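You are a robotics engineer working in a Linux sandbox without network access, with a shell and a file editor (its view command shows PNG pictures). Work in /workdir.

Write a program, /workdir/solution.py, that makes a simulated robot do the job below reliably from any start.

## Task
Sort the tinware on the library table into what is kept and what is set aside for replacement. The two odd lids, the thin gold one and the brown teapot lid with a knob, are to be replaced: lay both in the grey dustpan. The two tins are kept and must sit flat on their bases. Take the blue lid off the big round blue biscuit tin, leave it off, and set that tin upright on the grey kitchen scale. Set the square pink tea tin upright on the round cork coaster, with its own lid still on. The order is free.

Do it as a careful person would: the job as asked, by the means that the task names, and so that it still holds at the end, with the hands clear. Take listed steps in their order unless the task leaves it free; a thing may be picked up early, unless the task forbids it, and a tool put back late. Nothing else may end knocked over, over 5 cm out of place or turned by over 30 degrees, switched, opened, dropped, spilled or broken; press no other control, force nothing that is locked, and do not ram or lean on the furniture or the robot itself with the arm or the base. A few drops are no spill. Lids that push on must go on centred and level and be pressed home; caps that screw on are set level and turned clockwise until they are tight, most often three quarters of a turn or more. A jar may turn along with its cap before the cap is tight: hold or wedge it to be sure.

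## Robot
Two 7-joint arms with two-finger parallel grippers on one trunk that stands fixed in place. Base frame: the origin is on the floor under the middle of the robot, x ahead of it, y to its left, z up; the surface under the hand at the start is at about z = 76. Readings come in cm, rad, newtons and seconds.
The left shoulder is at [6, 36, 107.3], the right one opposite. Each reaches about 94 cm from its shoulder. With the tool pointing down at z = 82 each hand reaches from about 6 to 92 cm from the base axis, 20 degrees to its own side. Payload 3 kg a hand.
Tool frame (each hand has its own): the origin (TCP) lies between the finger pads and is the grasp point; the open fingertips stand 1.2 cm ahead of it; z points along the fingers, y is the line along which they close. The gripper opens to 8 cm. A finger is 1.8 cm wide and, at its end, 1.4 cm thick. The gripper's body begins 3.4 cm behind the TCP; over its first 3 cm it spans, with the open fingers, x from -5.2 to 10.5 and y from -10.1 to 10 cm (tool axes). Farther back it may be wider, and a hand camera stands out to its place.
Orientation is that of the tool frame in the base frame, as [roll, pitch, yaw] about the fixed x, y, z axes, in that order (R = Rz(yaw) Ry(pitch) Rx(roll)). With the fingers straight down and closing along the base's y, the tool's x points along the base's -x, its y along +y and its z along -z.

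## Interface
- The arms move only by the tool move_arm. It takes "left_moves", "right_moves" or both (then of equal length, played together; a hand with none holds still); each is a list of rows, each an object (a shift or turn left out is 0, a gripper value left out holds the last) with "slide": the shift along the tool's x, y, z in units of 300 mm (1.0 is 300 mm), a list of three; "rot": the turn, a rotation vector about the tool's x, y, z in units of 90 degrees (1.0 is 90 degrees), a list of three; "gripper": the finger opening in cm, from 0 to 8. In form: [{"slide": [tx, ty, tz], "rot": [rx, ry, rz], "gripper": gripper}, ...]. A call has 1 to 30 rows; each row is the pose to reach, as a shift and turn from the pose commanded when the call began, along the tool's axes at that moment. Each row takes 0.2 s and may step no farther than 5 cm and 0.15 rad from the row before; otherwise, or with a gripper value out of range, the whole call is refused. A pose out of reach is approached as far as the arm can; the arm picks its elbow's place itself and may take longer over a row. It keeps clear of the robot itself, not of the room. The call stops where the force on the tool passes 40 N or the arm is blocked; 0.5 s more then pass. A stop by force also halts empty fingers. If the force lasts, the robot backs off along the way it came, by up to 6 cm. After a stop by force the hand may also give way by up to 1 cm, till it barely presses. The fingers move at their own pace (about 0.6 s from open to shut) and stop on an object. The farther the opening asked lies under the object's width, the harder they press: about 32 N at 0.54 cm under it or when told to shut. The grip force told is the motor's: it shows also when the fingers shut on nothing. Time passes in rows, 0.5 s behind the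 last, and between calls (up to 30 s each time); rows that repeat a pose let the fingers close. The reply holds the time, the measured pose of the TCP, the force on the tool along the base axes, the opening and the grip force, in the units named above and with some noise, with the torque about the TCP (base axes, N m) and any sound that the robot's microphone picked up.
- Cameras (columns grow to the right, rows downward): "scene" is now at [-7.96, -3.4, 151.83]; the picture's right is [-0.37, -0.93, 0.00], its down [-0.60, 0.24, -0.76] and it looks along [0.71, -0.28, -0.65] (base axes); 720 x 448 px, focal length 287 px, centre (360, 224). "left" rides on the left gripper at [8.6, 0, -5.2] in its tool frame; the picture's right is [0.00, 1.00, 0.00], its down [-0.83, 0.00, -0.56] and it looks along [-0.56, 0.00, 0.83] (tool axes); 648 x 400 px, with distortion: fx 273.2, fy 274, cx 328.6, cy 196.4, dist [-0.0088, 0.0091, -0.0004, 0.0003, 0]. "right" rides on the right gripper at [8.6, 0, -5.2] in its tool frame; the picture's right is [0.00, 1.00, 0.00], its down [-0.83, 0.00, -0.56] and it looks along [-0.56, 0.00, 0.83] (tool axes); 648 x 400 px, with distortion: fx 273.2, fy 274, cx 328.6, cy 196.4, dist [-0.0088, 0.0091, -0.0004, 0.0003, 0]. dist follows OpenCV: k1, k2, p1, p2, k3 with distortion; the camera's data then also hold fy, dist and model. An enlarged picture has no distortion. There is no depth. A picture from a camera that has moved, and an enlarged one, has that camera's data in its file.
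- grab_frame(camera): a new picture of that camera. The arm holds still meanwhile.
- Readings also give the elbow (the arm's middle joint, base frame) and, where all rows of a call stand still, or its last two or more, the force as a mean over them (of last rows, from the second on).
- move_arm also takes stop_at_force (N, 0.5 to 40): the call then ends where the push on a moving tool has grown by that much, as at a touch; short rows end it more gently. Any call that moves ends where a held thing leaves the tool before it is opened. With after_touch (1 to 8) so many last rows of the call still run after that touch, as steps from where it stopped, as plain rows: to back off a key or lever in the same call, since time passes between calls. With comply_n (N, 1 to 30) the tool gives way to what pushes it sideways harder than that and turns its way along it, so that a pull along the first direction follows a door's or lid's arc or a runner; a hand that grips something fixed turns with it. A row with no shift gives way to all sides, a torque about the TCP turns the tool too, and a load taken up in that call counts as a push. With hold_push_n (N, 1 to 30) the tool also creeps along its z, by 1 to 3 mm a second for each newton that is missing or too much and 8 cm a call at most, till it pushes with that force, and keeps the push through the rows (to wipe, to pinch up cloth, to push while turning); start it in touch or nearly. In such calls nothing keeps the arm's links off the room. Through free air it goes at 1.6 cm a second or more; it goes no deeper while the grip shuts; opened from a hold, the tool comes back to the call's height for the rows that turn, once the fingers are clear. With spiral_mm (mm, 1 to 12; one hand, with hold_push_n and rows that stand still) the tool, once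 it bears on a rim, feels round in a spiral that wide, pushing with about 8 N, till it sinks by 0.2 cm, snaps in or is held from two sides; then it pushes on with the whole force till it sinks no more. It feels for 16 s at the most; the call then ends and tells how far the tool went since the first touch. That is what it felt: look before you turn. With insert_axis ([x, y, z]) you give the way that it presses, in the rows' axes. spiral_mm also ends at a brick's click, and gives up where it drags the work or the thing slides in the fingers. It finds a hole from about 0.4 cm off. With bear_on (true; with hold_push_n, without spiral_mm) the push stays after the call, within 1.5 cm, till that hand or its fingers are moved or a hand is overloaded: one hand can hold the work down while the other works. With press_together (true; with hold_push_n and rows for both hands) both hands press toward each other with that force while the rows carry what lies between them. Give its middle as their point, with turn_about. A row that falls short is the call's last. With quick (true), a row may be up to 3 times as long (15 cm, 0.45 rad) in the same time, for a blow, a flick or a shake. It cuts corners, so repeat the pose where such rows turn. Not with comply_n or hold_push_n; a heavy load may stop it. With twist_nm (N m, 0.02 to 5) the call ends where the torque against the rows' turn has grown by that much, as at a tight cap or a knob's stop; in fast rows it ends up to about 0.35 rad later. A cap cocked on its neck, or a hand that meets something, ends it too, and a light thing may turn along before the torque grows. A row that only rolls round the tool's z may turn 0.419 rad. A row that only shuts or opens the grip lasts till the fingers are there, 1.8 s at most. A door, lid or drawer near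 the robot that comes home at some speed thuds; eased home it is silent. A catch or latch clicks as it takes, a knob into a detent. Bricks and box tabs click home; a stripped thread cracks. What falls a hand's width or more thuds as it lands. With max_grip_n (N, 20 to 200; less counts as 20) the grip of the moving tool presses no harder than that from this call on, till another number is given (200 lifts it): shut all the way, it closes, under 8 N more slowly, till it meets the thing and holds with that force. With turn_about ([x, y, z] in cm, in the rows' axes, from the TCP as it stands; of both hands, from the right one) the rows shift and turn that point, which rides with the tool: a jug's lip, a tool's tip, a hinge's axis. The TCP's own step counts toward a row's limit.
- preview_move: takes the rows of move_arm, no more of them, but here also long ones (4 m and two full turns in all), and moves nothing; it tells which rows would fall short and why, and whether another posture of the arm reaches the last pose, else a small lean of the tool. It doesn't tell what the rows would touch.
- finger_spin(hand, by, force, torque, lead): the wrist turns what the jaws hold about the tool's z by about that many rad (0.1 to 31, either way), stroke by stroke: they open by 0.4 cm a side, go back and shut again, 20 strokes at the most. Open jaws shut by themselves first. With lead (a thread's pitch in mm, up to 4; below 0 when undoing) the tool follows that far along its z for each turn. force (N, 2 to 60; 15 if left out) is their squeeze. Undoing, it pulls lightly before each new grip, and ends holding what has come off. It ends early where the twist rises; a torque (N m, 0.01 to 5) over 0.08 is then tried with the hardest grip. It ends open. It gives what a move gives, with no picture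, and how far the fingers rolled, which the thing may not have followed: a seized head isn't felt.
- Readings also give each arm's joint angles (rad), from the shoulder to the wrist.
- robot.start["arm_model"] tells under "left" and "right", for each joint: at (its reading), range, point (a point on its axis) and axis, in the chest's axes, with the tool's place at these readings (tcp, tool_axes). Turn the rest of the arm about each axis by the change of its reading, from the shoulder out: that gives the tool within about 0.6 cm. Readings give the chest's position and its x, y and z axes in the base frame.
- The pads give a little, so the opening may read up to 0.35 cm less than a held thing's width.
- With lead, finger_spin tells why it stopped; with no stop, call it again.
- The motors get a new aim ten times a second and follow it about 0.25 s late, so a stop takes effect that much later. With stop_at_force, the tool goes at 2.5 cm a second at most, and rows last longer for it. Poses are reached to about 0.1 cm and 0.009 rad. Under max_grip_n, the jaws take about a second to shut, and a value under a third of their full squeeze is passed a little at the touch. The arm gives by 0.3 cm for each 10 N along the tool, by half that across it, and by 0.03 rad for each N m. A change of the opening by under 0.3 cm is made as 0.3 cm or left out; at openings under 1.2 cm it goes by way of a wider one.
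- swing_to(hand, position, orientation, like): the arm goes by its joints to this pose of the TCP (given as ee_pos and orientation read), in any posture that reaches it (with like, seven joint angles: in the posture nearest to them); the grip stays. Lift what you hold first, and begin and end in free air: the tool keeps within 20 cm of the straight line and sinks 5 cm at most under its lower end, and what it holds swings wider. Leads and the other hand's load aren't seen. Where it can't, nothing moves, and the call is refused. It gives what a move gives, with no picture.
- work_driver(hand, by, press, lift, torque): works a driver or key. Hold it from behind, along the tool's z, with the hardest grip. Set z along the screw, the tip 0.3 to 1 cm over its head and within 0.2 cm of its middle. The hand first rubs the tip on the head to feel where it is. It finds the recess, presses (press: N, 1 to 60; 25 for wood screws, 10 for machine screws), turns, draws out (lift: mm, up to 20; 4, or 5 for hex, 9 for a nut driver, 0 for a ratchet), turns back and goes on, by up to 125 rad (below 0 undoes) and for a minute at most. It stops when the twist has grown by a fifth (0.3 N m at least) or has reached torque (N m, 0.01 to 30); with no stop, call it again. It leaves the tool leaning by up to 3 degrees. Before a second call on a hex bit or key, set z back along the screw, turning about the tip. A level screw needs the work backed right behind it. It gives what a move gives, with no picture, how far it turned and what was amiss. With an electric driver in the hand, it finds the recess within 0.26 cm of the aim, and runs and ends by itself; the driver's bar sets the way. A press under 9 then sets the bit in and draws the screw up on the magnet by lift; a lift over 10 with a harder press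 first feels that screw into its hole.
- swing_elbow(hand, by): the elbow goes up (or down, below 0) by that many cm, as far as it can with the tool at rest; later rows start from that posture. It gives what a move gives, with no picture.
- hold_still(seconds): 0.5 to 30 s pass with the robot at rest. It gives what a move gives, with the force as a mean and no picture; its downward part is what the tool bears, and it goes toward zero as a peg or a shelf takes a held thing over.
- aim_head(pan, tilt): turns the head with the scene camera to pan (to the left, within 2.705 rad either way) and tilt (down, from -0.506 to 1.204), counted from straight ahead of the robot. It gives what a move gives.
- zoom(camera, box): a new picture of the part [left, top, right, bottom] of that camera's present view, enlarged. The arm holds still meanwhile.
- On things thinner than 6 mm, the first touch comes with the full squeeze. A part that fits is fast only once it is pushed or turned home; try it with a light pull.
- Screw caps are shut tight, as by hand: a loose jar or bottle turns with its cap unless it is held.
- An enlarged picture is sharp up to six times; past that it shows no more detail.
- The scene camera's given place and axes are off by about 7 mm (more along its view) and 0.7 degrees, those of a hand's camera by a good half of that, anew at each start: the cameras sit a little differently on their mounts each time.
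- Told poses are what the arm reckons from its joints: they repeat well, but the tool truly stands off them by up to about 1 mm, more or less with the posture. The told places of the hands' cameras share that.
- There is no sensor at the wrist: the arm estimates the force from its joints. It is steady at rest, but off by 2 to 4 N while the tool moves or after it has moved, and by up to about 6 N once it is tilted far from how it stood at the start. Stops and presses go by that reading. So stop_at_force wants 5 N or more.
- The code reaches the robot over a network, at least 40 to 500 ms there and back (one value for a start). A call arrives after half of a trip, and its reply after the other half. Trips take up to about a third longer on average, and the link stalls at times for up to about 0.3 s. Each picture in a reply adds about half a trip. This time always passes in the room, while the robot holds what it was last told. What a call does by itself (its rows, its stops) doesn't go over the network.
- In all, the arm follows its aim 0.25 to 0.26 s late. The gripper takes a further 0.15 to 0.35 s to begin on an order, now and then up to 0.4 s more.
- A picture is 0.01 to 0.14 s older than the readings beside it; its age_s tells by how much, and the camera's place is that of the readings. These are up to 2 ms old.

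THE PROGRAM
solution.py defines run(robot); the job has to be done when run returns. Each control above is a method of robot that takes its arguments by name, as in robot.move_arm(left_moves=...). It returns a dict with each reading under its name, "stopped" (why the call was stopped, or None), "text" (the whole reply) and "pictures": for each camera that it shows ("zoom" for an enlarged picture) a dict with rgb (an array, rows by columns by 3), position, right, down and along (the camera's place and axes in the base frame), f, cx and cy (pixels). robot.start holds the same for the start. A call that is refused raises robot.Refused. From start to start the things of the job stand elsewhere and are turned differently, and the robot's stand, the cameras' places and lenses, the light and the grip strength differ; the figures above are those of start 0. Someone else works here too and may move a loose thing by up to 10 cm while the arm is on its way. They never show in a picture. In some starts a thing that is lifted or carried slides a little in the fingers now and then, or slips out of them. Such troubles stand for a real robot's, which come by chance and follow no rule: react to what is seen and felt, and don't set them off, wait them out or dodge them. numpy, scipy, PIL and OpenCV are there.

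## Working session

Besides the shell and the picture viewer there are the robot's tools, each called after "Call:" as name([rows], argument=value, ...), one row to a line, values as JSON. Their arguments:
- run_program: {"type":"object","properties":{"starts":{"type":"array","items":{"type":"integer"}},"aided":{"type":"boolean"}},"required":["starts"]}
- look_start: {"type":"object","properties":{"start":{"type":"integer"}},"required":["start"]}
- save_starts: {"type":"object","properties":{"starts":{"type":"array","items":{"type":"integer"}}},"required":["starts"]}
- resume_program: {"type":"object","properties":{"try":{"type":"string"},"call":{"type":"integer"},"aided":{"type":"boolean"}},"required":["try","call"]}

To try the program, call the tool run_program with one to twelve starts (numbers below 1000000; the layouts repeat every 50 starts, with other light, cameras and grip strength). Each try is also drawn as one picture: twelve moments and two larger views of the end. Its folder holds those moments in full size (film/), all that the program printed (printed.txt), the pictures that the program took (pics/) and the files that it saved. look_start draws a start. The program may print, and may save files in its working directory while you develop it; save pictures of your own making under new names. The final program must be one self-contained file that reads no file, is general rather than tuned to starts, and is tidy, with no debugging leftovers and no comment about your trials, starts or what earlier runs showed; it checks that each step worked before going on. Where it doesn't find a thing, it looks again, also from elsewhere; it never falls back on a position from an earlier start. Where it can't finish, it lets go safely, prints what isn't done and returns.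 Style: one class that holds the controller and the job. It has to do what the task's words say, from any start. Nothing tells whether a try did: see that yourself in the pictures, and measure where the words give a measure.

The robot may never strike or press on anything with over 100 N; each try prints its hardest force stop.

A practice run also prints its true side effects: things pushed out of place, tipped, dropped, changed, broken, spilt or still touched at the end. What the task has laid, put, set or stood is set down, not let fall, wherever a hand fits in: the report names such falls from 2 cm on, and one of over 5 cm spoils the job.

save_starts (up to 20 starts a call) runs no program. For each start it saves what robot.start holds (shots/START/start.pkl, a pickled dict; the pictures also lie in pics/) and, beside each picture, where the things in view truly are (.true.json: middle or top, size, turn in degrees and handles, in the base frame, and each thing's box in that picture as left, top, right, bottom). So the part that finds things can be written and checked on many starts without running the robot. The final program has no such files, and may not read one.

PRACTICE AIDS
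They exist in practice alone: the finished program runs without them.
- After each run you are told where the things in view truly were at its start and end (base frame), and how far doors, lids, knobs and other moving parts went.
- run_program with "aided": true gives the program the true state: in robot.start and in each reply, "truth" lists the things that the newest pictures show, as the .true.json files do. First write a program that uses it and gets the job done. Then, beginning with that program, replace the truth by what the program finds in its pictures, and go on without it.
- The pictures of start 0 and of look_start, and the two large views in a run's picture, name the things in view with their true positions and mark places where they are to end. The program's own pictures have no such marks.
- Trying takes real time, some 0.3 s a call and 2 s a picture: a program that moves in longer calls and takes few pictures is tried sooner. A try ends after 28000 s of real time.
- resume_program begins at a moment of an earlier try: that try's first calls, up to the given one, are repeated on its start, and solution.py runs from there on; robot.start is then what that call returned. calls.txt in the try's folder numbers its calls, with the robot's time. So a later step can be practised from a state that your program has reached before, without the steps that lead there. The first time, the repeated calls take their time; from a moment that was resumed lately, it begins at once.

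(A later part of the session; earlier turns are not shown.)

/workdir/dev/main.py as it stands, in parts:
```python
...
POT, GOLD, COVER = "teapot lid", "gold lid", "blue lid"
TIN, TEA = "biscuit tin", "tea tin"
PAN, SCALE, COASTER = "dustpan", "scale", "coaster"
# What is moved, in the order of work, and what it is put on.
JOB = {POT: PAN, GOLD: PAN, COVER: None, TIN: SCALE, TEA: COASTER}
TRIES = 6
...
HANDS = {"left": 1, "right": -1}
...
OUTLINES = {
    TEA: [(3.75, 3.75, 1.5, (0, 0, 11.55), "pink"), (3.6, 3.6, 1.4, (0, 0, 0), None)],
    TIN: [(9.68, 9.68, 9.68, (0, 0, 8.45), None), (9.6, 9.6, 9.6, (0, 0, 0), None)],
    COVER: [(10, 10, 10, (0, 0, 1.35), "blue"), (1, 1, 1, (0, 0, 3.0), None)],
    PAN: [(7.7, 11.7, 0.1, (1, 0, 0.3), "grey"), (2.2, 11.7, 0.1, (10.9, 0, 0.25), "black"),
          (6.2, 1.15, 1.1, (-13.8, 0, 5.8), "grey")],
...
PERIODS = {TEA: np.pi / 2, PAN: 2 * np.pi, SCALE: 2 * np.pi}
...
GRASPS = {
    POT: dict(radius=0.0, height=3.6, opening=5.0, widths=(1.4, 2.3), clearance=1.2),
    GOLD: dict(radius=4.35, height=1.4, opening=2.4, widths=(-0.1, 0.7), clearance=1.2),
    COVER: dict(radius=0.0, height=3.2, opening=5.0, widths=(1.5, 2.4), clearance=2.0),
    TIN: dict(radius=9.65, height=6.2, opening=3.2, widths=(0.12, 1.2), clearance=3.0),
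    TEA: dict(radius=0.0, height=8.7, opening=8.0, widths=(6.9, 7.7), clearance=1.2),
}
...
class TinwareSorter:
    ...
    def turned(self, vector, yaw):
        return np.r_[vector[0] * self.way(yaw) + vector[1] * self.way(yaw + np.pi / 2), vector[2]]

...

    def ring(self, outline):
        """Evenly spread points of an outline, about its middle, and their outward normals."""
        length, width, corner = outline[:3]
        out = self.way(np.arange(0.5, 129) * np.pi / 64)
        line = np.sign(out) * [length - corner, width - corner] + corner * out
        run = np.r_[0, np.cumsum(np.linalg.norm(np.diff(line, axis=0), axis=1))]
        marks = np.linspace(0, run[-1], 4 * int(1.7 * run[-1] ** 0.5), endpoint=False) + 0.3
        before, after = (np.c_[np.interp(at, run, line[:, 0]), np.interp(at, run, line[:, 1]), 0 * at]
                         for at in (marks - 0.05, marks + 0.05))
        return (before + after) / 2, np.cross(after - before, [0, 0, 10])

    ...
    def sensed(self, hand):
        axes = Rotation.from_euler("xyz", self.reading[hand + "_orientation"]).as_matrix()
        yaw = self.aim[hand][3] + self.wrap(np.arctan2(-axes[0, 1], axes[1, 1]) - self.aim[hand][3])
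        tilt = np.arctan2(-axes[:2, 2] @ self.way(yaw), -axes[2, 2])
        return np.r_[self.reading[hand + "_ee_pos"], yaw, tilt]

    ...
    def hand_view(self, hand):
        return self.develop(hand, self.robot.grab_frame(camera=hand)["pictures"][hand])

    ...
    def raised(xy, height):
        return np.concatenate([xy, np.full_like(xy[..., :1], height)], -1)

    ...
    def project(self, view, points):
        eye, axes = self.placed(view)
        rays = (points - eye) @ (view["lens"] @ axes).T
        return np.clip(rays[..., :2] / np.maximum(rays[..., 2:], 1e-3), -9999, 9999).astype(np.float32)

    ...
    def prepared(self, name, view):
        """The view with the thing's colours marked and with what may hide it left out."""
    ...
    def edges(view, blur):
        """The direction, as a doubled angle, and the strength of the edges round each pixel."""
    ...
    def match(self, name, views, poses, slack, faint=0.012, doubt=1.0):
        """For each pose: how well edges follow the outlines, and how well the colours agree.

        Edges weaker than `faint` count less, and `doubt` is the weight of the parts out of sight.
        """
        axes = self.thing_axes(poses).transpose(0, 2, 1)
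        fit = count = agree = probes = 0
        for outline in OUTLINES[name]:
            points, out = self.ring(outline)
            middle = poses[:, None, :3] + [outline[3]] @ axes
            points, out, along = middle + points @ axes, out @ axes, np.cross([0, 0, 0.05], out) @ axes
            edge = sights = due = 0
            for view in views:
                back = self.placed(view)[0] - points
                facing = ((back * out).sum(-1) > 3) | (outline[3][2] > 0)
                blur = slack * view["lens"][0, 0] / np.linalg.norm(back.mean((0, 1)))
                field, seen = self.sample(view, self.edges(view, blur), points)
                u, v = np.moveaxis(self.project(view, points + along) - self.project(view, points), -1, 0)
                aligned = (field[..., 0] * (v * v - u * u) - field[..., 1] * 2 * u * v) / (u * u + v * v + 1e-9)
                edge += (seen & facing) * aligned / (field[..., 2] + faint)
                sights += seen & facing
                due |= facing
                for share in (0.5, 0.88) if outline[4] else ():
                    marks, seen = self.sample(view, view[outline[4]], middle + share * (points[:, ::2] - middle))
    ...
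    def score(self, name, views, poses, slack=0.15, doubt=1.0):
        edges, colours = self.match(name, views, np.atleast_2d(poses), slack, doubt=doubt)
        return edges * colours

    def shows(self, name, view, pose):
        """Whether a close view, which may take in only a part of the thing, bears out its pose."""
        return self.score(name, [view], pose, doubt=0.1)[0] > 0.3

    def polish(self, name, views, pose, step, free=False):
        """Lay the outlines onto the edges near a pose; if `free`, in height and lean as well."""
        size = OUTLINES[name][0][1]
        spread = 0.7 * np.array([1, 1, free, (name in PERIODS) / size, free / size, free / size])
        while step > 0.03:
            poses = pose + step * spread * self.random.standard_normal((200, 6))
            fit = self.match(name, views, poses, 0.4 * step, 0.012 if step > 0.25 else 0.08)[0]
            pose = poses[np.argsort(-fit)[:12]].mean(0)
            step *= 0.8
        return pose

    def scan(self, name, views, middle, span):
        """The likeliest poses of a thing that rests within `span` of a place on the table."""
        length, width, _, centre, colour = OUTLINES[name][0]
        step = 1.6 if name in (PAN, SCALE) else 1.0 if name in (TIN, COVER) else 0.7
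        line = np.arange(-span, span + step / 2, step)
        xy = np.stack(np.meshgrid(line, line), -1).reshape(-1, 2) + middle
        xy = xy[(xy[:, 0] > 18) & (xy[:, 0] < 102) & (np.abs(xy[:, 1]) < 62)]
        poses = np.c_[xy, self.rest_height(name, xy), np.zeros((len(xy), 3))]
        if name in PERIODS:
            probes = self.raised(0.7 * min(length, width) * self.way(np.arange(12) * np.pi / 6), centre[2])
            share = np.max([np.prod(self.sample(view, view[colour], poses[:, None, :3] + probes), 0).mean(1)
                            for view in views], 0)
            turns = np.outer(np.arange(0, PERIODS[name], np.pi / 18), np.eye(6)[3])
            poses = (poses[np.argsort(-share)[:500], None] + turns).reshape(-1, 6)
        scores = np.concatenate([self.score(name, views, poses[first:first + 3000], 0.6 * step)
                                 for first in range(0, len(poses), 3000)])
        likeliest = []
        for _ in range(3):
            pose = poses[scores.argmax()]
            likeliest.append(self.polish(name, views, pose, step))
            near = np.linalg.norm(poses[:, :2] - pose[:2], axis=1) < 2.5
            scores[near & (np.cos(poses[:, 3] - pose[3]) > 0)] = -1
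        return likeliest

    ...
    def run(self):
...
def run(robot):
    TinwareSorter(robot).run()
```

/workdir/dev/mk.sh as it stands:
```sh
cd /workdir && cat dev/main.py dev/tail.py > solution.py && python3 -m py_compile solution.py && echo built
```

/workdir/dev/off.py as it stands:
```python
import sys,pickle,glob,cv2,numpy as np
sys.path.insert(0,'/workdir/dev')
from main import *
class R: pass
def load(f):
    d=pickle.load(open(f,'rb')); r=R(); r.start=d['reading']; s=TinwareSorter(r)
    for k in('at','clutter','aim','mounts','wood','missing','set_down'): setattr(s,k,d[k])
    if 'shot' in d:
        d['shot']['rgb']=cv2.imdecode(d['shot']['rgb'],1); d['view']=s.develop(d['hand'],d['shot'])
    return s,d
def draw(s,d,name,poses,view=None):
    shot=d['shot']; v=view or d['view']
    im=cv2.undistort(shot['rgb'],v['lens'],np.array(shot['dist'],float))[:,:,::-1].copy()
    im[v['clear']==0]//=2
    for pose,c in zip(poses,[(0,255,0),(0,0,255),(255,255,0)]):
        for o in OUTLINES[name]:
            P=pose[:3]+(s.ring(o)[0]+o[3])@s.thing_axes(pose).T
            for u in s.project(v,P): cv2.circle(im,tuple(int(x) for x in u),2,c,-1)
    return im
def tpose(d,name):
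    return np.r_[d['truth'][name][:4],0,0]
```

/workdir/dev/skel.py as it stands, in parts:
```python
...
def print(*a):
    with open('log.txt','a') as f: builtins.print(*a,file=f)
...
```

```bash
cd /workdir && python3 - <<'E'
p='dev/main.py'; s=open(p).read()
def rep(a,b):
    global s
    assert s.count(a)==1,(s.count(a),a)
    s=s.replace(a,b)
rep("JOB = {POT: PAN, GOLD: PAN,","JOB = {GOLD: PAN, POT: PAN,")
rep('''    def ring(self, outline):''','''    def ring(self, outline, density=1):''')
rep("4 * int(1.7 * run[-1] ** 0.5), endpoint","4 * density * int(1.7 * run[-1] ** 0.5), endpoint")
rep('''            points, out = self.ring(outline)
            middle''','''            points, out = self.ring(outline, 3 if views[0]["camera"] in HANDS and len(poses) < 500 else 1)
            middle''')
rep('''                facing = ((back * out).sum(-1) > 3) | (outline[3][2] > 0)
''','''                facing = ((back * out).sum(-1) > 0.03 * back[..., 2]) | (outline[3][2] > 0)
''')
a=s.index('    def polish(self'); b=s.index('    def scan(self')
s=s[:a]+'''    def climb(self, name, views, guess, spread, step, poses=np.asarray):
        """Vary a guess ever less till the outlines, at the pose that it stands for, lie on edges."""
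        while step > 0.03:
            guesses = guess + 0.7 * step * np.array(spread) * self.random.standard_normal((200, len(guess)))
            fit = self.match(name, views, poses(guesses), 0.4 * step, 0.012 if step > 0.25 else 0.08)[0]
            guess = guesses[np.argsort(-fit)[:12]].mean(0)
            step *= 0.8
        return guess

    def polish(self, name, views, pose, step, free=False):
        """Lay the outlines onto the edges near a pose; if `free`, in height and lean as well."""
        size = OUTLINES[name][0][1]
        return self.climb(name, views, pose, (1, 1, free, (name in PERIODS) / size, free / size, free / size), step)

    def hanging(self, name, plan):
        """The pose in which the hand's camera shows the thing in the fingers, or None."""
        grasp, here = GRASPS[name], self.sensed(plan["hand"])
        heading = Rotation.from_rotvec([0, 0, here[3]])

        def poses(shifts):
            """From how far it has slid across and along the fingers, and leans about their tips."""
            across, down = np.atleast_2d(shifts)[:, :2].T
            side = np.sign(plan["offset"][1]) * np.sqrt(np.maximum(0, grasp["radius"] ** 2 - across ** 2))
            depth = grasp["height"] + np.clip(down, -0.3, grasp["slack"])
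            lean = heading.apply(self.raised(np.atleast_2d(shifts)[:, 2:], 0))
            foot = here[:3] - (Rotation.from_rotvec(lean) * heading).apply(np.c_[across, side, depth])
            return np.c_[foot, np.full(len(foot), here[3]), lean[:, :2]]

        views = [self.prepared(name, self.hand_view(plan["hand"]))]
        fits = np.vstack([poses(self.climb(name, views, np.array([0, down, 0, 0]), (1, 0.6, 0.03, 0.08), 0.8, poses))
                          for down in np.arange(0, grasp["slack"], 0.8)])
        best = fits[self.score(name, views, fits, 0.08, 0.1).argmax()]
        return best if self.shows(name, views[0], best) else None

'''+s[b:]
rep("widths=(-0.1, 0.7), clearance=1.2)","widths=(-0.1, 0.7), clearance=1.2, slack=0.6)")
rep("widths=(0.12, 1.2), clearance=3.0)","widths=(0.12, 1.2), clearance=3.0, slack=3.5)")
rep("widths=(6.9, 7.7), clearance=1.2)","widths=(6.9, 7.7), clearance=1.8, slack=2.5)")
open(p,'w').write(s)
E
cat > dev/t2.py <<'E'
from off import *
import time
pat=sys.argv[1]; names={'biscuit':TIN,'gold':GOLD,'tea tin':TEA}
for f in sorted(glob.glob('/workdir/runs/%s/view*'%pat)):
    d=pickle.load(open(f,'rb'))
    name=[v for k,v in names.items() if k in d['tag']]
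    if not d['tag'].startswith('held') or not name: continue
    name=name[0]
    if len(sys.argv)>2 and sys.argv[2] not in name: continue
    s,d=load(f); h=d['hand']; here=s.sensed(h); t=d['truth'][name]
    off=s.turned(here[:3]-t[:3],-here[3])
    s.hand_view=lambda hand:d['view']
    plan=dict(hand=h,offset=np.array([0,np.sign(off[1])*GRASPS[name]['radius'],0]))
    out=[];t0=time.time()
    for rep in range(2):
        p=s.hanging(name,plan)
        if p is None: out.append('None'); continue
        lean=np.hypot(*p[4:]); low=p[2]-OUTLINES[name][0][0]*lean
        out.append('err %s lean %.0f sc %.2f'%(np.round(s.turned(np.r_[p[:2],low]-t[:3],-here[3]),1),np.degrees(lean),s.score(name,[s.prepared(name,d['view'])],p,doubt=0.1)[0]))
    print(f.split('/')[-2][4:],f[-7:-4],name[:4],np.round(off,1),t[4],'|',' | '.join(out),'%.1fs'%((time.time()-t0)/2))
E
cd dev && python3 t2.py '014_*' | sort -k3,3 -s
```

```text
start1 109 bisc [0.6 9.4 6.4] 1.0 | err [ 0.2  0.2 -2.5] lean 5 sc 0.72 | err [ 0.1  0.2 -2.1] lean 5 sc 0.72 0.7s
start1 113 bisc [0.6 9.4 6.3] 0.0 | err [ 0.1  0.2 -1.9] lean 4 sc 0.67 | err [ 0.1  0.2 -1.9] lean 4 sc 0.66 0.7s
start14 124 bisc [-0.6  9.4  6.6] 1.0 | err [ 0.1  0.1 -1.1] lean 3 sc 0.74 | err [ 0.1  0.1 -1.1] lean 3 sc 0.74 0.8s
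start14 128 bisc [-0.6  9.5  6.9] 2.0 | err [-0.   0.1 -0.8] lean 3 sc 0.71 | err [-0.   0.1 -0.9] lean 3 sc 0.71 0.7s
start16 107 bisc [0.7 9.4 6.4] 1.0 | err [ 0.2  0.2 -2.8] lean 6 sc 0.71 | err [ 0.2  0.2 -2.8] lean 6 sc 0.72 0.7s
start16 111 bisc [0.6 9.4 6.5] 1.0 | err [ 1.7 -0.1 -1.4] lean 3 sc 0.55 | err [ 1.1  0.  -4.7] lean 7 sc 0.57 0.7s
start2 128 bisc [1.2 9.4 9.4] 0.0 | err [ 0.1  0.2 -0.7] lean 3 sc 0.73 | err [ 0.1  0.2 -0.8] lean 3 sc 0.73 0.7s
start2 132 bisc [ 1.8  8.7 12.3] 8.0 | err [ 2.2 -0.9  6. ] lean 2 sc 0.48 | err [ 2.2 -0.9  6. ] lean 2 sc 0.48 0.7s
start2 135 bisc [1.2 9.3 9.8] 1.0 | err [-0.   0.2 -0.7] lean 2 sc 0.67 | err [-0.5 -0.1  0.1] lean 1 sc 0.70 0.7s
start2 139 bisc [1.2 9.4 9.4] 0.0 | err [ 0.1  0.2 -1. ] lean 2 sc 0.71 | err [-0.1  0.1 -0.8] lean 2 sc 0.71 0.7s
start5 107 bisc [1.1 9.3 6.7] 1.0 | err [-0.1  0.1 -1. ] lean 3 sc 0.69 | err [-0.1  0.1 -1.4] lean 4 sc 0.69 0.7s
start5 111 bisc [1.1 9.4 6.5] 1.0 | err [ 1.4 -0.1 -1.4] lean 5 sc 0.56 | err [ 1.7 -0.  -1.8] lean 5 sc 0.57 0.7s
start9 131 bisc [ 0.7 -9.5  6.6] 1.0 | err [ 0.1 -0.2 -1.9] lean 5 sc 0.73 | err [-0.  -0.2 -1.5] lean 4 sc 0.73 0.7s
start9 135 bisc [ 0.7 -9.4  6.8] 2.0 | err [-0.3 -0.  -0.2] lean 2 sc 0.69 | err [-0.3 -0.  -0.1] lean 2 sc 0.69 0.7s
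start1 059 gold [-0.1  4.3  1.9] 4.0 | err [-0.  -0.1 -0.5] lean 7 sc 0.87 | err [ 0.  -0.1 -0.6] lean 7 sc 0.88 0.1s
start1 064 gold [0.  4.4 2. ] 4.0 | err [ 0.1 -0.  -0.5] lean 7 sc 0.86 | err [ 0.1 -0.  -0.5] lean 7 sc 0.86 0.1s
start14 075 gold [-0.   4.3  1.9] 4.0 | err [ 0.2 -0.  -0.4] lean 4 sc 0.91 | err [ 0.2 -0.  -0.4] lean 4 sc 0.91 0.1s
start14 080 gold [0.  4.3 1.9] 4.0 | err [ 0.2 -0.1 -0.4] lean 4 sc 0.88 | err [ 0.2 -0.1 -0.4] lean 4 sc 0.88 0.1s
start16 058 gold [0.  4.4 2. ] 4.0 | err [ 0.2 -0.  -0.2] lean 4 sc 0.90 | err [ 0.1 -0.  -0.5] lean 8 sc 0.89 0.1s
start16 063 gold [0.1 4.4 2. ] 4.0 | err [ 0.1 -0.  -0.5] lean 7 sc 0.87 | err [ 0.1 -0.  -0.5] lean 7 sc 0.87 0.1s
start2 058 gold [-0.1 -4.3  1.8] 3.0 | err [-0.1  0.1 -0.5] lean 7 sc 0.84 | err [-0.   0.1 -0.6] lean 7 sc 0.84 0.1s
start2 063 gold [-1.6 -6.6  8.5] 0.0 | None | None 0.1s
start2 064 gold [-1.6 -6.6  8.5] 0.0 | None | None 0.1s
start2 083 gold [ 0.1 -4.3  1.5] 0.0 | err [-0.   0.1 -0.6] lean 4 sc 0.83 | err [-0.   0.1 -0.6] lean 5 sc 0.83 0.1s
start2 085 gold [ 0.  -4.4  1.6] 1.0 | err [-0.1  0.1 -0.5] lean 4 sc 0.87 | err [-0.   0.1 -0.5] lean 4 sc 0.87 0.1s
start5 058 gold [-0.  -4.4  1.9] 4.0 | err [-0.1  0.  -0.7] lean 8 sc 0.91 | err [-0.1  0.  -0.7] lean 8 sc 0.91 0.1s
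start5 063 gold [-0.1 -4.3  1.8] 2.0 | err [ 0.   0.  -0.3] lean 2 sc 0.86 | err [ 0.   0.  -0.3] lean 2 sc 0.86 0.1s
start9 059 gold [-0.  -4.3  1.9] 4.0 | err [ 0.1  0.1 -0.6] lean 8 sc 0.90 | err [ 0.1  0.1 -0.6] lean 8 sc 0.90 0.1s
start9 061 gold [-0.3 -7.   6. ] 4.0 | None | None 0.1s
start9 062 gold [-0.3 -7.   6. ] 4.0 | None | None 0.1s
start9 083 gold [-0.1 -4.3  2. ] 4.0 | err [ 0.1  0.1 -0.6] lean 8 sc 0.83 | err [ 0.1  0.1 -0.6] lean 8 sc 0.83 0.1s
start9 088 gold [-0.  -4.3  1.9] 2.0 | err [-0.1  0.1 -0.2] lean 2 sc 0.78 | err [-0.1  0.1 -0.2] lean 2 sc 0.78 0.1s
```

```bash
cd /workdir && cat > dev/t3.py <<'E'
from off import *
import main
from scipy.optimize import minimize
ims=[]
for f in ['014_start16/view_104','014_start16/view_107','014_start5/view_111','014_start9/view_131']:
    s,d=load('/workdir/runs/%s.pkl'%f); h=d['hand']; here=s.sensed(h); t=tpose(d,TIN)
    if 'held' in d['tag']: t[2]=here[2]-6.25
    v=d['view']; im=draw(s,d,TIN,[])
    for o,c in ((OUTLINES[TIN][0],(0,255,0)),(OUTLINES[TIN][1],(0,0,255)),((9.45,9.45,9.45,(0,0,0.2)),(255,255,0))):
        for u in s.project(v,t[:3]+s.ring(o,6)[0]+o[3]): cv2.circle(im,tuple(int(x) for x in u),1,c,-1)
    ims.append(cv2.resize(im[:,:420] if s.turned(here[:3]-t[:3],-here[3])[1]>0 else im[:,-420:],None,fx=1.5,fy=1.5))
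cv2.imwrite('/workdir/dev/o.png',np.vstack([np.hstack(ims[:2]),np.hstack(ims[2:])]))
E
cd dev && python3 t3.py
```

```text
(no output)
```

View /workdir/dev/o.png

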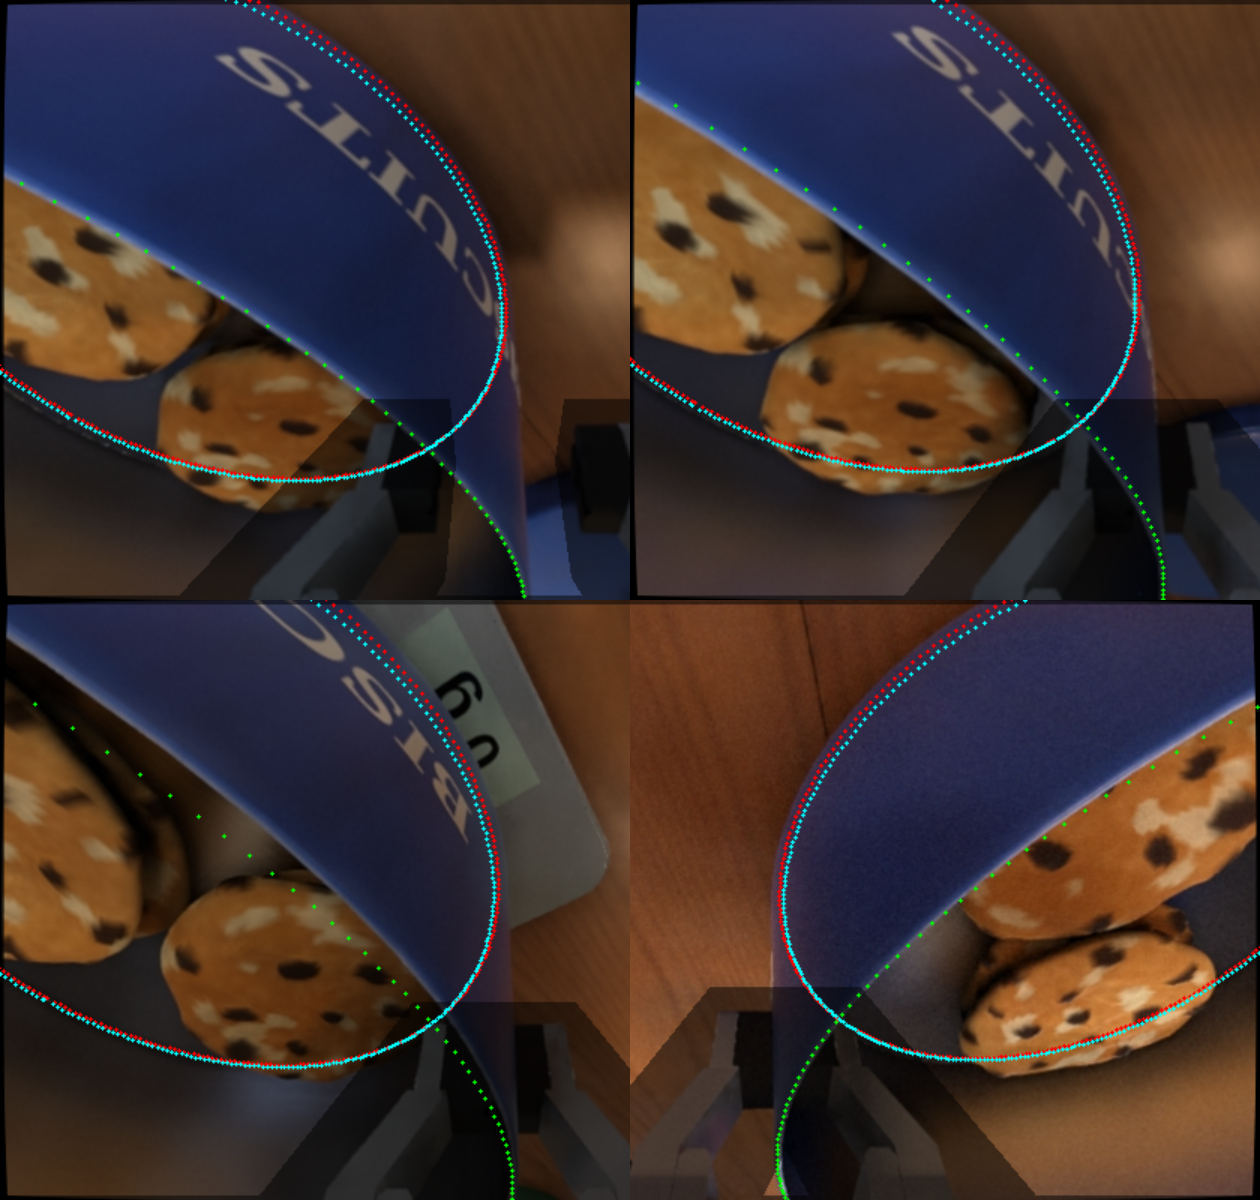

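```bash
cd /workdir && sed -i 's/facing = ((back \* out).sum(-1) > 0.03 \* back\[..., 2\]) | (outline\[3\]\[2\] > 0)/facing = ((back * out).sum(-1) > 0.03 * back[..., 2]) | (outline[3][2] > 0.22)/' dev/main.py && cat > dev/t4.py <<'E'
from off import *
import main
for name,key in ((TIN,'biscuit'),(TEA,'tea tin')):
    D=[]
    for f in sorted(glob.glob('/workdir/runs/014_*/view*')):
        d=pickle.load(open(f,'rb'))
        if d['tag'].startswith('approach') and key in d['tag']: D.append(load(f))
    O=list(OUTLINES[name])
    def sc(o):
        OUTLINES[name]=[o]
        r=[s.match(name,[d['view']],tpose(d,name)[None],0.05,0.08,0.01)[0][0] for s,d in D]
        return np.mean(r)
    for k,(rs,zs) in enumerate([(np.arange(-0.2,0.21,0.05),np.arange(-0.3,0.21,0.1)),(np.arange(-0.1,0.31,0.05),[0,0.1,0.2])]):
        o=O[k]; print(name,k,'r',np.round(o[0]+rs,2))
        for z in zs: print('  z %.2f'%(o[3][2]+z),np.round([sc((o[0]+r,o[1]+r,o[2]+r,(0,0,o[3][2]+z),None)) for r in rs],2))
    OUTLINES[name]=O
E
cd dev && python3 t4.py
```

```text
biscuit tin 0 r [9.48 9.53 9.58 9.63 9.68 9.73 9.78 9.83 9.88]
  z 8.15 [0.34 0.42 0.47 0.49 0.48 0.46 0.46 0.45 0.43]
  z 8.25 [0.3  0.41 0.52 0.58 0.58 0.57 0.53 0.5  0.47]
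  z 8.35 [0.27 0.37 0.46 0.57 0.62 0.61 0.6  0.57 0.51]
  z 8.45 [0.29 0.34 0.41 0.5  0.55 0.59 0.59 0.57 0.53]
  z 8.55 [0.31 0.35 0.38 0.42 0.48 0.53 0.53 0.53 0.49]
  z 8.65 [0.3  0.33 0.35 0.38 0.42 0.44 0.44 0.44 0.41]
biscuit tin 1 r [9.5  9.55 9.6  9.65 9.7  9.75 9.8  9.85 9.9 ]
  z 0.00 [0.31 0.4  0.52 0.62 0.7  0.74 0.75 0.72 0.64]
  z 0.10 [0.29 0.37 0.47 0.59 0.68 0.73 0.75 0.73 0.67]
  z 0.20 [0.27 0.34 0.44 0.55 0.65 0.72 0.75 0.74 0.7 ]
tea tin 0 r [3.55 3.6  3.65 3.7  3.75 3.8  3.85 3.9  3.95]
  z 11.25 [0.32 0.34 0.38 0.41 0.43 0.44 0.44 0.43 0.41]
  z 11.35 [0.32 0.36 0.4  0.44 0.46 0.47 0.46 0.44 0.41]
  z 11.45 [0.34 0.38 0.42 0.45 0.47 0.47 0.46 0.44 0.39]
  z 11.55 [0.36 0.39 0.42 0.44 0.45 0.45 0.43 0.4  0.36]
  z 11.65 [0.36 0.39 0.41 0.42 0.42 0.41 0.39 0.35 0.31]
  z 11.75 [0.36 0.37 0.38 0.39 0.38 0.36 0.34 0.3  0.26]
tea tin 1 r [3.5  3.55 3.6  3.65 3.7  3.75 3.8  3.85 3.9 ]
  z 0.00 [0.63 0.65 0.66 0.66 0.65 0.64 0.61 0.57 0.52]
  z 0.10 [0.62 0.64 0.65 0.66 0.67 0.66 0.65 0.62 0.57]
  z 0.20 [0.6  0.63 0.64 0.66 0.67 0.67 0.66 0.65 0.61]
```

```bash
cd /workdir && python3 - <<'E'
p='dev/main.py'; s=open(p).read()
def rep(a,b):
    global s
    assert s.count(a)==1,(s.count(a),a)
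    s=s.replace(a,b)
rep("TIN: [(9.68, 9.68, 9.68, (0, 0, 8.45), None), (9.6, 9.6, 9.6, (0, 0, 0), None)]","TIN: [(9.7, 9.7, 9.7, (0, 0, 8.37), None), (9.76, 9.76, 9.76, (0, 0, 0.15), None)]")
rep("TEA: [(3.75, 3.75, 1.5, (0, 0, 11.55), \"pink\"), (3.6, 3.6, 1.4, (0, 0, 0), None)]","TEA: [(3.75, 3.75, 1.5, (0, 0, 11.5), \"pink\"), (3.67, 3.67, 1.45, (0, 0, 0.1), None)]")
rep("radius=9.65","radius=9.47")
open(p,'w').write(s)
E
cd dev && python3 t2.py '014_*' biscuit; sed -i 's/(1, 0.6, 0.03, 0.08), 0.8/(1, 0.6, 0.0, 0.0), 0.8/' main.py;  python3 t2.py '014_*' | sort -k3,3 -s | cut -c1-90
```

```text
start1 109 bisc [0.6 9.4 6.4] 1.0 | err [ 0.1  0.1 -0.6] lean 2 sc 0.70 | err [ 0.3  0.2 -1. ] lean 3 sc 0.69 0.7s
start1 113 bisc [0.6 9.4 6.3] 0.0 | err [ 0.1  0.1 -0.4] lean 1 sc 0.65 | err [ 0.3  0.2 -1.5] lean 3 sc 0.60 0.7s
start14 124 bisc [-0.6  9.4  6.6] 1.0 | err [ 0.1  0.1 -0. ] lean 1 sc 0.72 | err [ 0.1  0.1 -0.1] lean 1 sc 0.73 0.7s
start14 128 bisc [-0.6  9.5  6.9] 2.0 | err [0.1 0.1 0.2] lean 1 sc 0.70 | err [0.1 0.1 0.2] lean 1 sc 0.70 0.7s
start16 107 bisc [0.7 9.4 6.4] 1.0 | err [ 0.2  0.1 -0.8] lean 2 sc 0.70 | err [ 0.3  0.1 -1.4] lean 3 sc 0.71 0.7s
start16 111 bisc [0.6 9.4 6.5] 1.0 | err [ 1.1 -0.  -4.3] lean 6 sc 0.61 | err [ 1.1 -0.  -4.3] lean 6 sc 0.61 0.7s
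start2 128 bisc [1.2 9.4 9.4] 0.0 | err [ 0.2  0.1 -0.4] lean 1 sc 0.73 | err [ 0.2  0.1 -0.4] lean 2 sc 0.73 0.7s
start2 132 bisc [ 1.8  8.7 12.3] 8.0 | err [ 0.7 -0.4  2.1] lean 1 sc 0.63 | err [ 0.4 -0.6  3.2] lean 1 sc 0.62 0.7s
start2 135 bisc [1.2 9.3 9.8] 1.0 | err [ 0.2  0.2 -0.3] lean 2 sc 0.73 | err [ 0.2  0.2 -0.3] lean 2 sc 0.73 0.7s
start2 139 bisc [1.2 9.4 9.4] 0.0 | err [ 0.2  0.1 -0.5] lean 1 sc 0.74 | err [ 0.2  0.1 -0.5] lean 1 sc 0.74 0.7s
start5 107 bisc [1.1 9.3 6.7] 1.0 | err [ 0.1  0.1 -0.5] lean 2 sc 0.69 | err [ 0.1  0.1 -0.5] lean 2 sc 0.69 0.7s
start5 111 bisc [1.1 9.4 6.5] 1.0 | err [ 2.   0.2 -1.5] lean 8 sc 0.59 | err [ 2.3  0.3 -2.1] lean 7 sc 0.59 0.7s
start9 131 bisc [ 0.7 -9.5  6.6] 1.0 | err [ 0.1 -0.3 -0.5] lean 2 sc 0.73 | err [ 0.  -0.2 -0.5] lean 2 sc 0.72 0.7s
start9 135 bisc [ 0.7 -9.4  6.8] 2.0 | err [-0.1 -0.1 -0.1] lean 2 sc 0.69 | err [-0.1 -0.1 -0.1] lean 2 sc 0.69 0.7s
start1 109 bisc [0.6 9.4 6.4] 1.0 | err [-0.1 -0.1  0.5] lean 0 sc 0.67 | err [-0.1 -0.1  
start1 113 bisc [0.6 9.4 6.3] 0.0 | err [-0.1 -0.   0.4] lean 0 sc 0.64 | err [-0.1 -0.   
start14 124 bisc [-0.6  9.4  6.6] 1.0 | err [ 0.  -0.   0.2] lean 0 sc 0.72 | err [-0.  -0
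start14 128 bisc [-0.6  9.5  6.9] 2.0 | err [-0.1  0.   0.5] lean 0 sc 0.69 | err [-0.1  0
start16 107 bisc [0.7 9.4 6.4] 1.0 | err [-0.1 -0.1  0.4] lean 0 sc 0.67 | err [-0.1 -0.1 
start16 111 bisc [0.6 9.4 6.5] 1.0 | err [ 1.4 -0.1 -0.8] lean 0 sc 0.53 | err [-0.1 -0.1 
start2 128 bisc [1.2 9.4 9.4] 0.0 | err [-0.1 -0.   0. ] lean 0 sc 0.75 | err [-0.1 -0.   
start2 132 bisc [ 1.8  8.7 12.3] 8.0 | err [ 0.4 -0.6  3. ] lean 0 sc 0.65 | err [ 0.5 -0.
start2 135 bisc [1.2 9.3 9.8] 1.0 | err [-0.1 -0.1  0.1] lean 0 sc 0.71 | err [-0.1 -0.1  
start2 139 bisc [1.2 9.4 9.4] 0.0 | err [ 0.1  0.  -0.3] lean 0 sc 0.73 | err [ 0.1  0.  -
start5 107 bisc [1.1 9.3 6.7] 1.0 | err [-0.3 -0.   0.7] lean 0 sc 0.66 | err [-0.3 -0.   
start5 111 bisc [1.1 9.4 6.5] 1.0 | err [ 2.1  0.  -2. ] lean 0 sc 0.53 | err [ 2.1  0.  -
start9 131 bisc [ 0.7 -9.5  6.6] 1.0 | err [-0.2 -0.   0.5] lean 0 sc 0.70 | err [-0.2 -0.
start9 135 bisc [ 0.7 -9.4  6.8] 2.0 | err [-0.2  0.   0.7] lean 0 sc 0.68 | err [-0.2  0.
start1 059 gold [-0.1  4.3  1.9] 4.0 | err [-0. -0.  0.] lean 0 sc 0.78 | err [-0. -0.  0.
start1 064 gold [0.  4.4 2. ] 4.0 | err [0.1 0.  0. ] lean 0 sc 0.74 | err [0.  0.  0.1] l
start14 075 gold [-0.   4.3  1.9] 4.0 | err [-0.  -0.  -0.1] lean 0 sc 0.84 | err [-0.  -0
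start14 080 gold [0.  4.3 1.9] 4.0 | err [-0.  -0.1 -0.1] lean 0 sc 0.78 | err [-0.  -0.1 
start16 058 gold [0.  4.4 2. ] 4.0 | err [-0.   0.   0.1] lean 0 sc 0.85 | err [-0.   0.  
start16 063 gold [0.1 4.4 2. ] 4.0 | err [0. 0. 0.] lean 0 sc 0.79 | err [0. 0. 0.] lean 0
start2 058 gold [-0.1 -4.3  1.8] 3.0 | err [-0.1  0.1  0.1] lean 0 sc 0.78 | err [-0.1  0.
start2 063 gold [-1.6 -6.6  8.5] 0.0 | None | None 0.1s
start2 064 gold [-1.6 -6.6  8.5] 0.0 | None | None 0.1s
start2 083 gold [ 0.1 -4.3  1.5] 0.0 | err [-0.   0.1 -0. ] lean 0 sc 0.76 | err [-0.   0.
start2 085 gold [ 0.  -4.4  1.6] 1.0 | err [ 0.1 -0.  -0. ] lean 0 sc 0.79 | err [ 0.1 -0.
start5 058 gold [-0.  -4.4  1.9] 4.0 | err [-0.1 -0.  -0.1] lean 0 sc 0.83 | err [-0.1 -0.
start5 063 gold [-0.1 -4.3  1.8] 2.0 | err [-0.1  0.  -0.1] lean 0 sc 0.85 | err [-0.1  0.
start9 059 gold [-0.  -4.3  1.9] 4.0 | err [-0.   0.1  0. ] lean 0 sc 0.72 | err [-0.   0.
start9 061 gold [-0.3 -7.   6. ] 4.0 | None | None 0.1s
start9 062 gold [-0.3 -7.   6. ] 4.0 | None | None 0.1s
start9 083 gold [-0.1 -4.3  2. ] 4.0 | err [ 0.  0. -0.] lean 0 sc 0.66 | err [ 0.  0. -0.
start9 088 gold [-0.  -4.3  1.9] 2.0 | err [0.2 0.1 0.1] lean 0 sc 0.79 | err [0.2 0.1 0.1
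```

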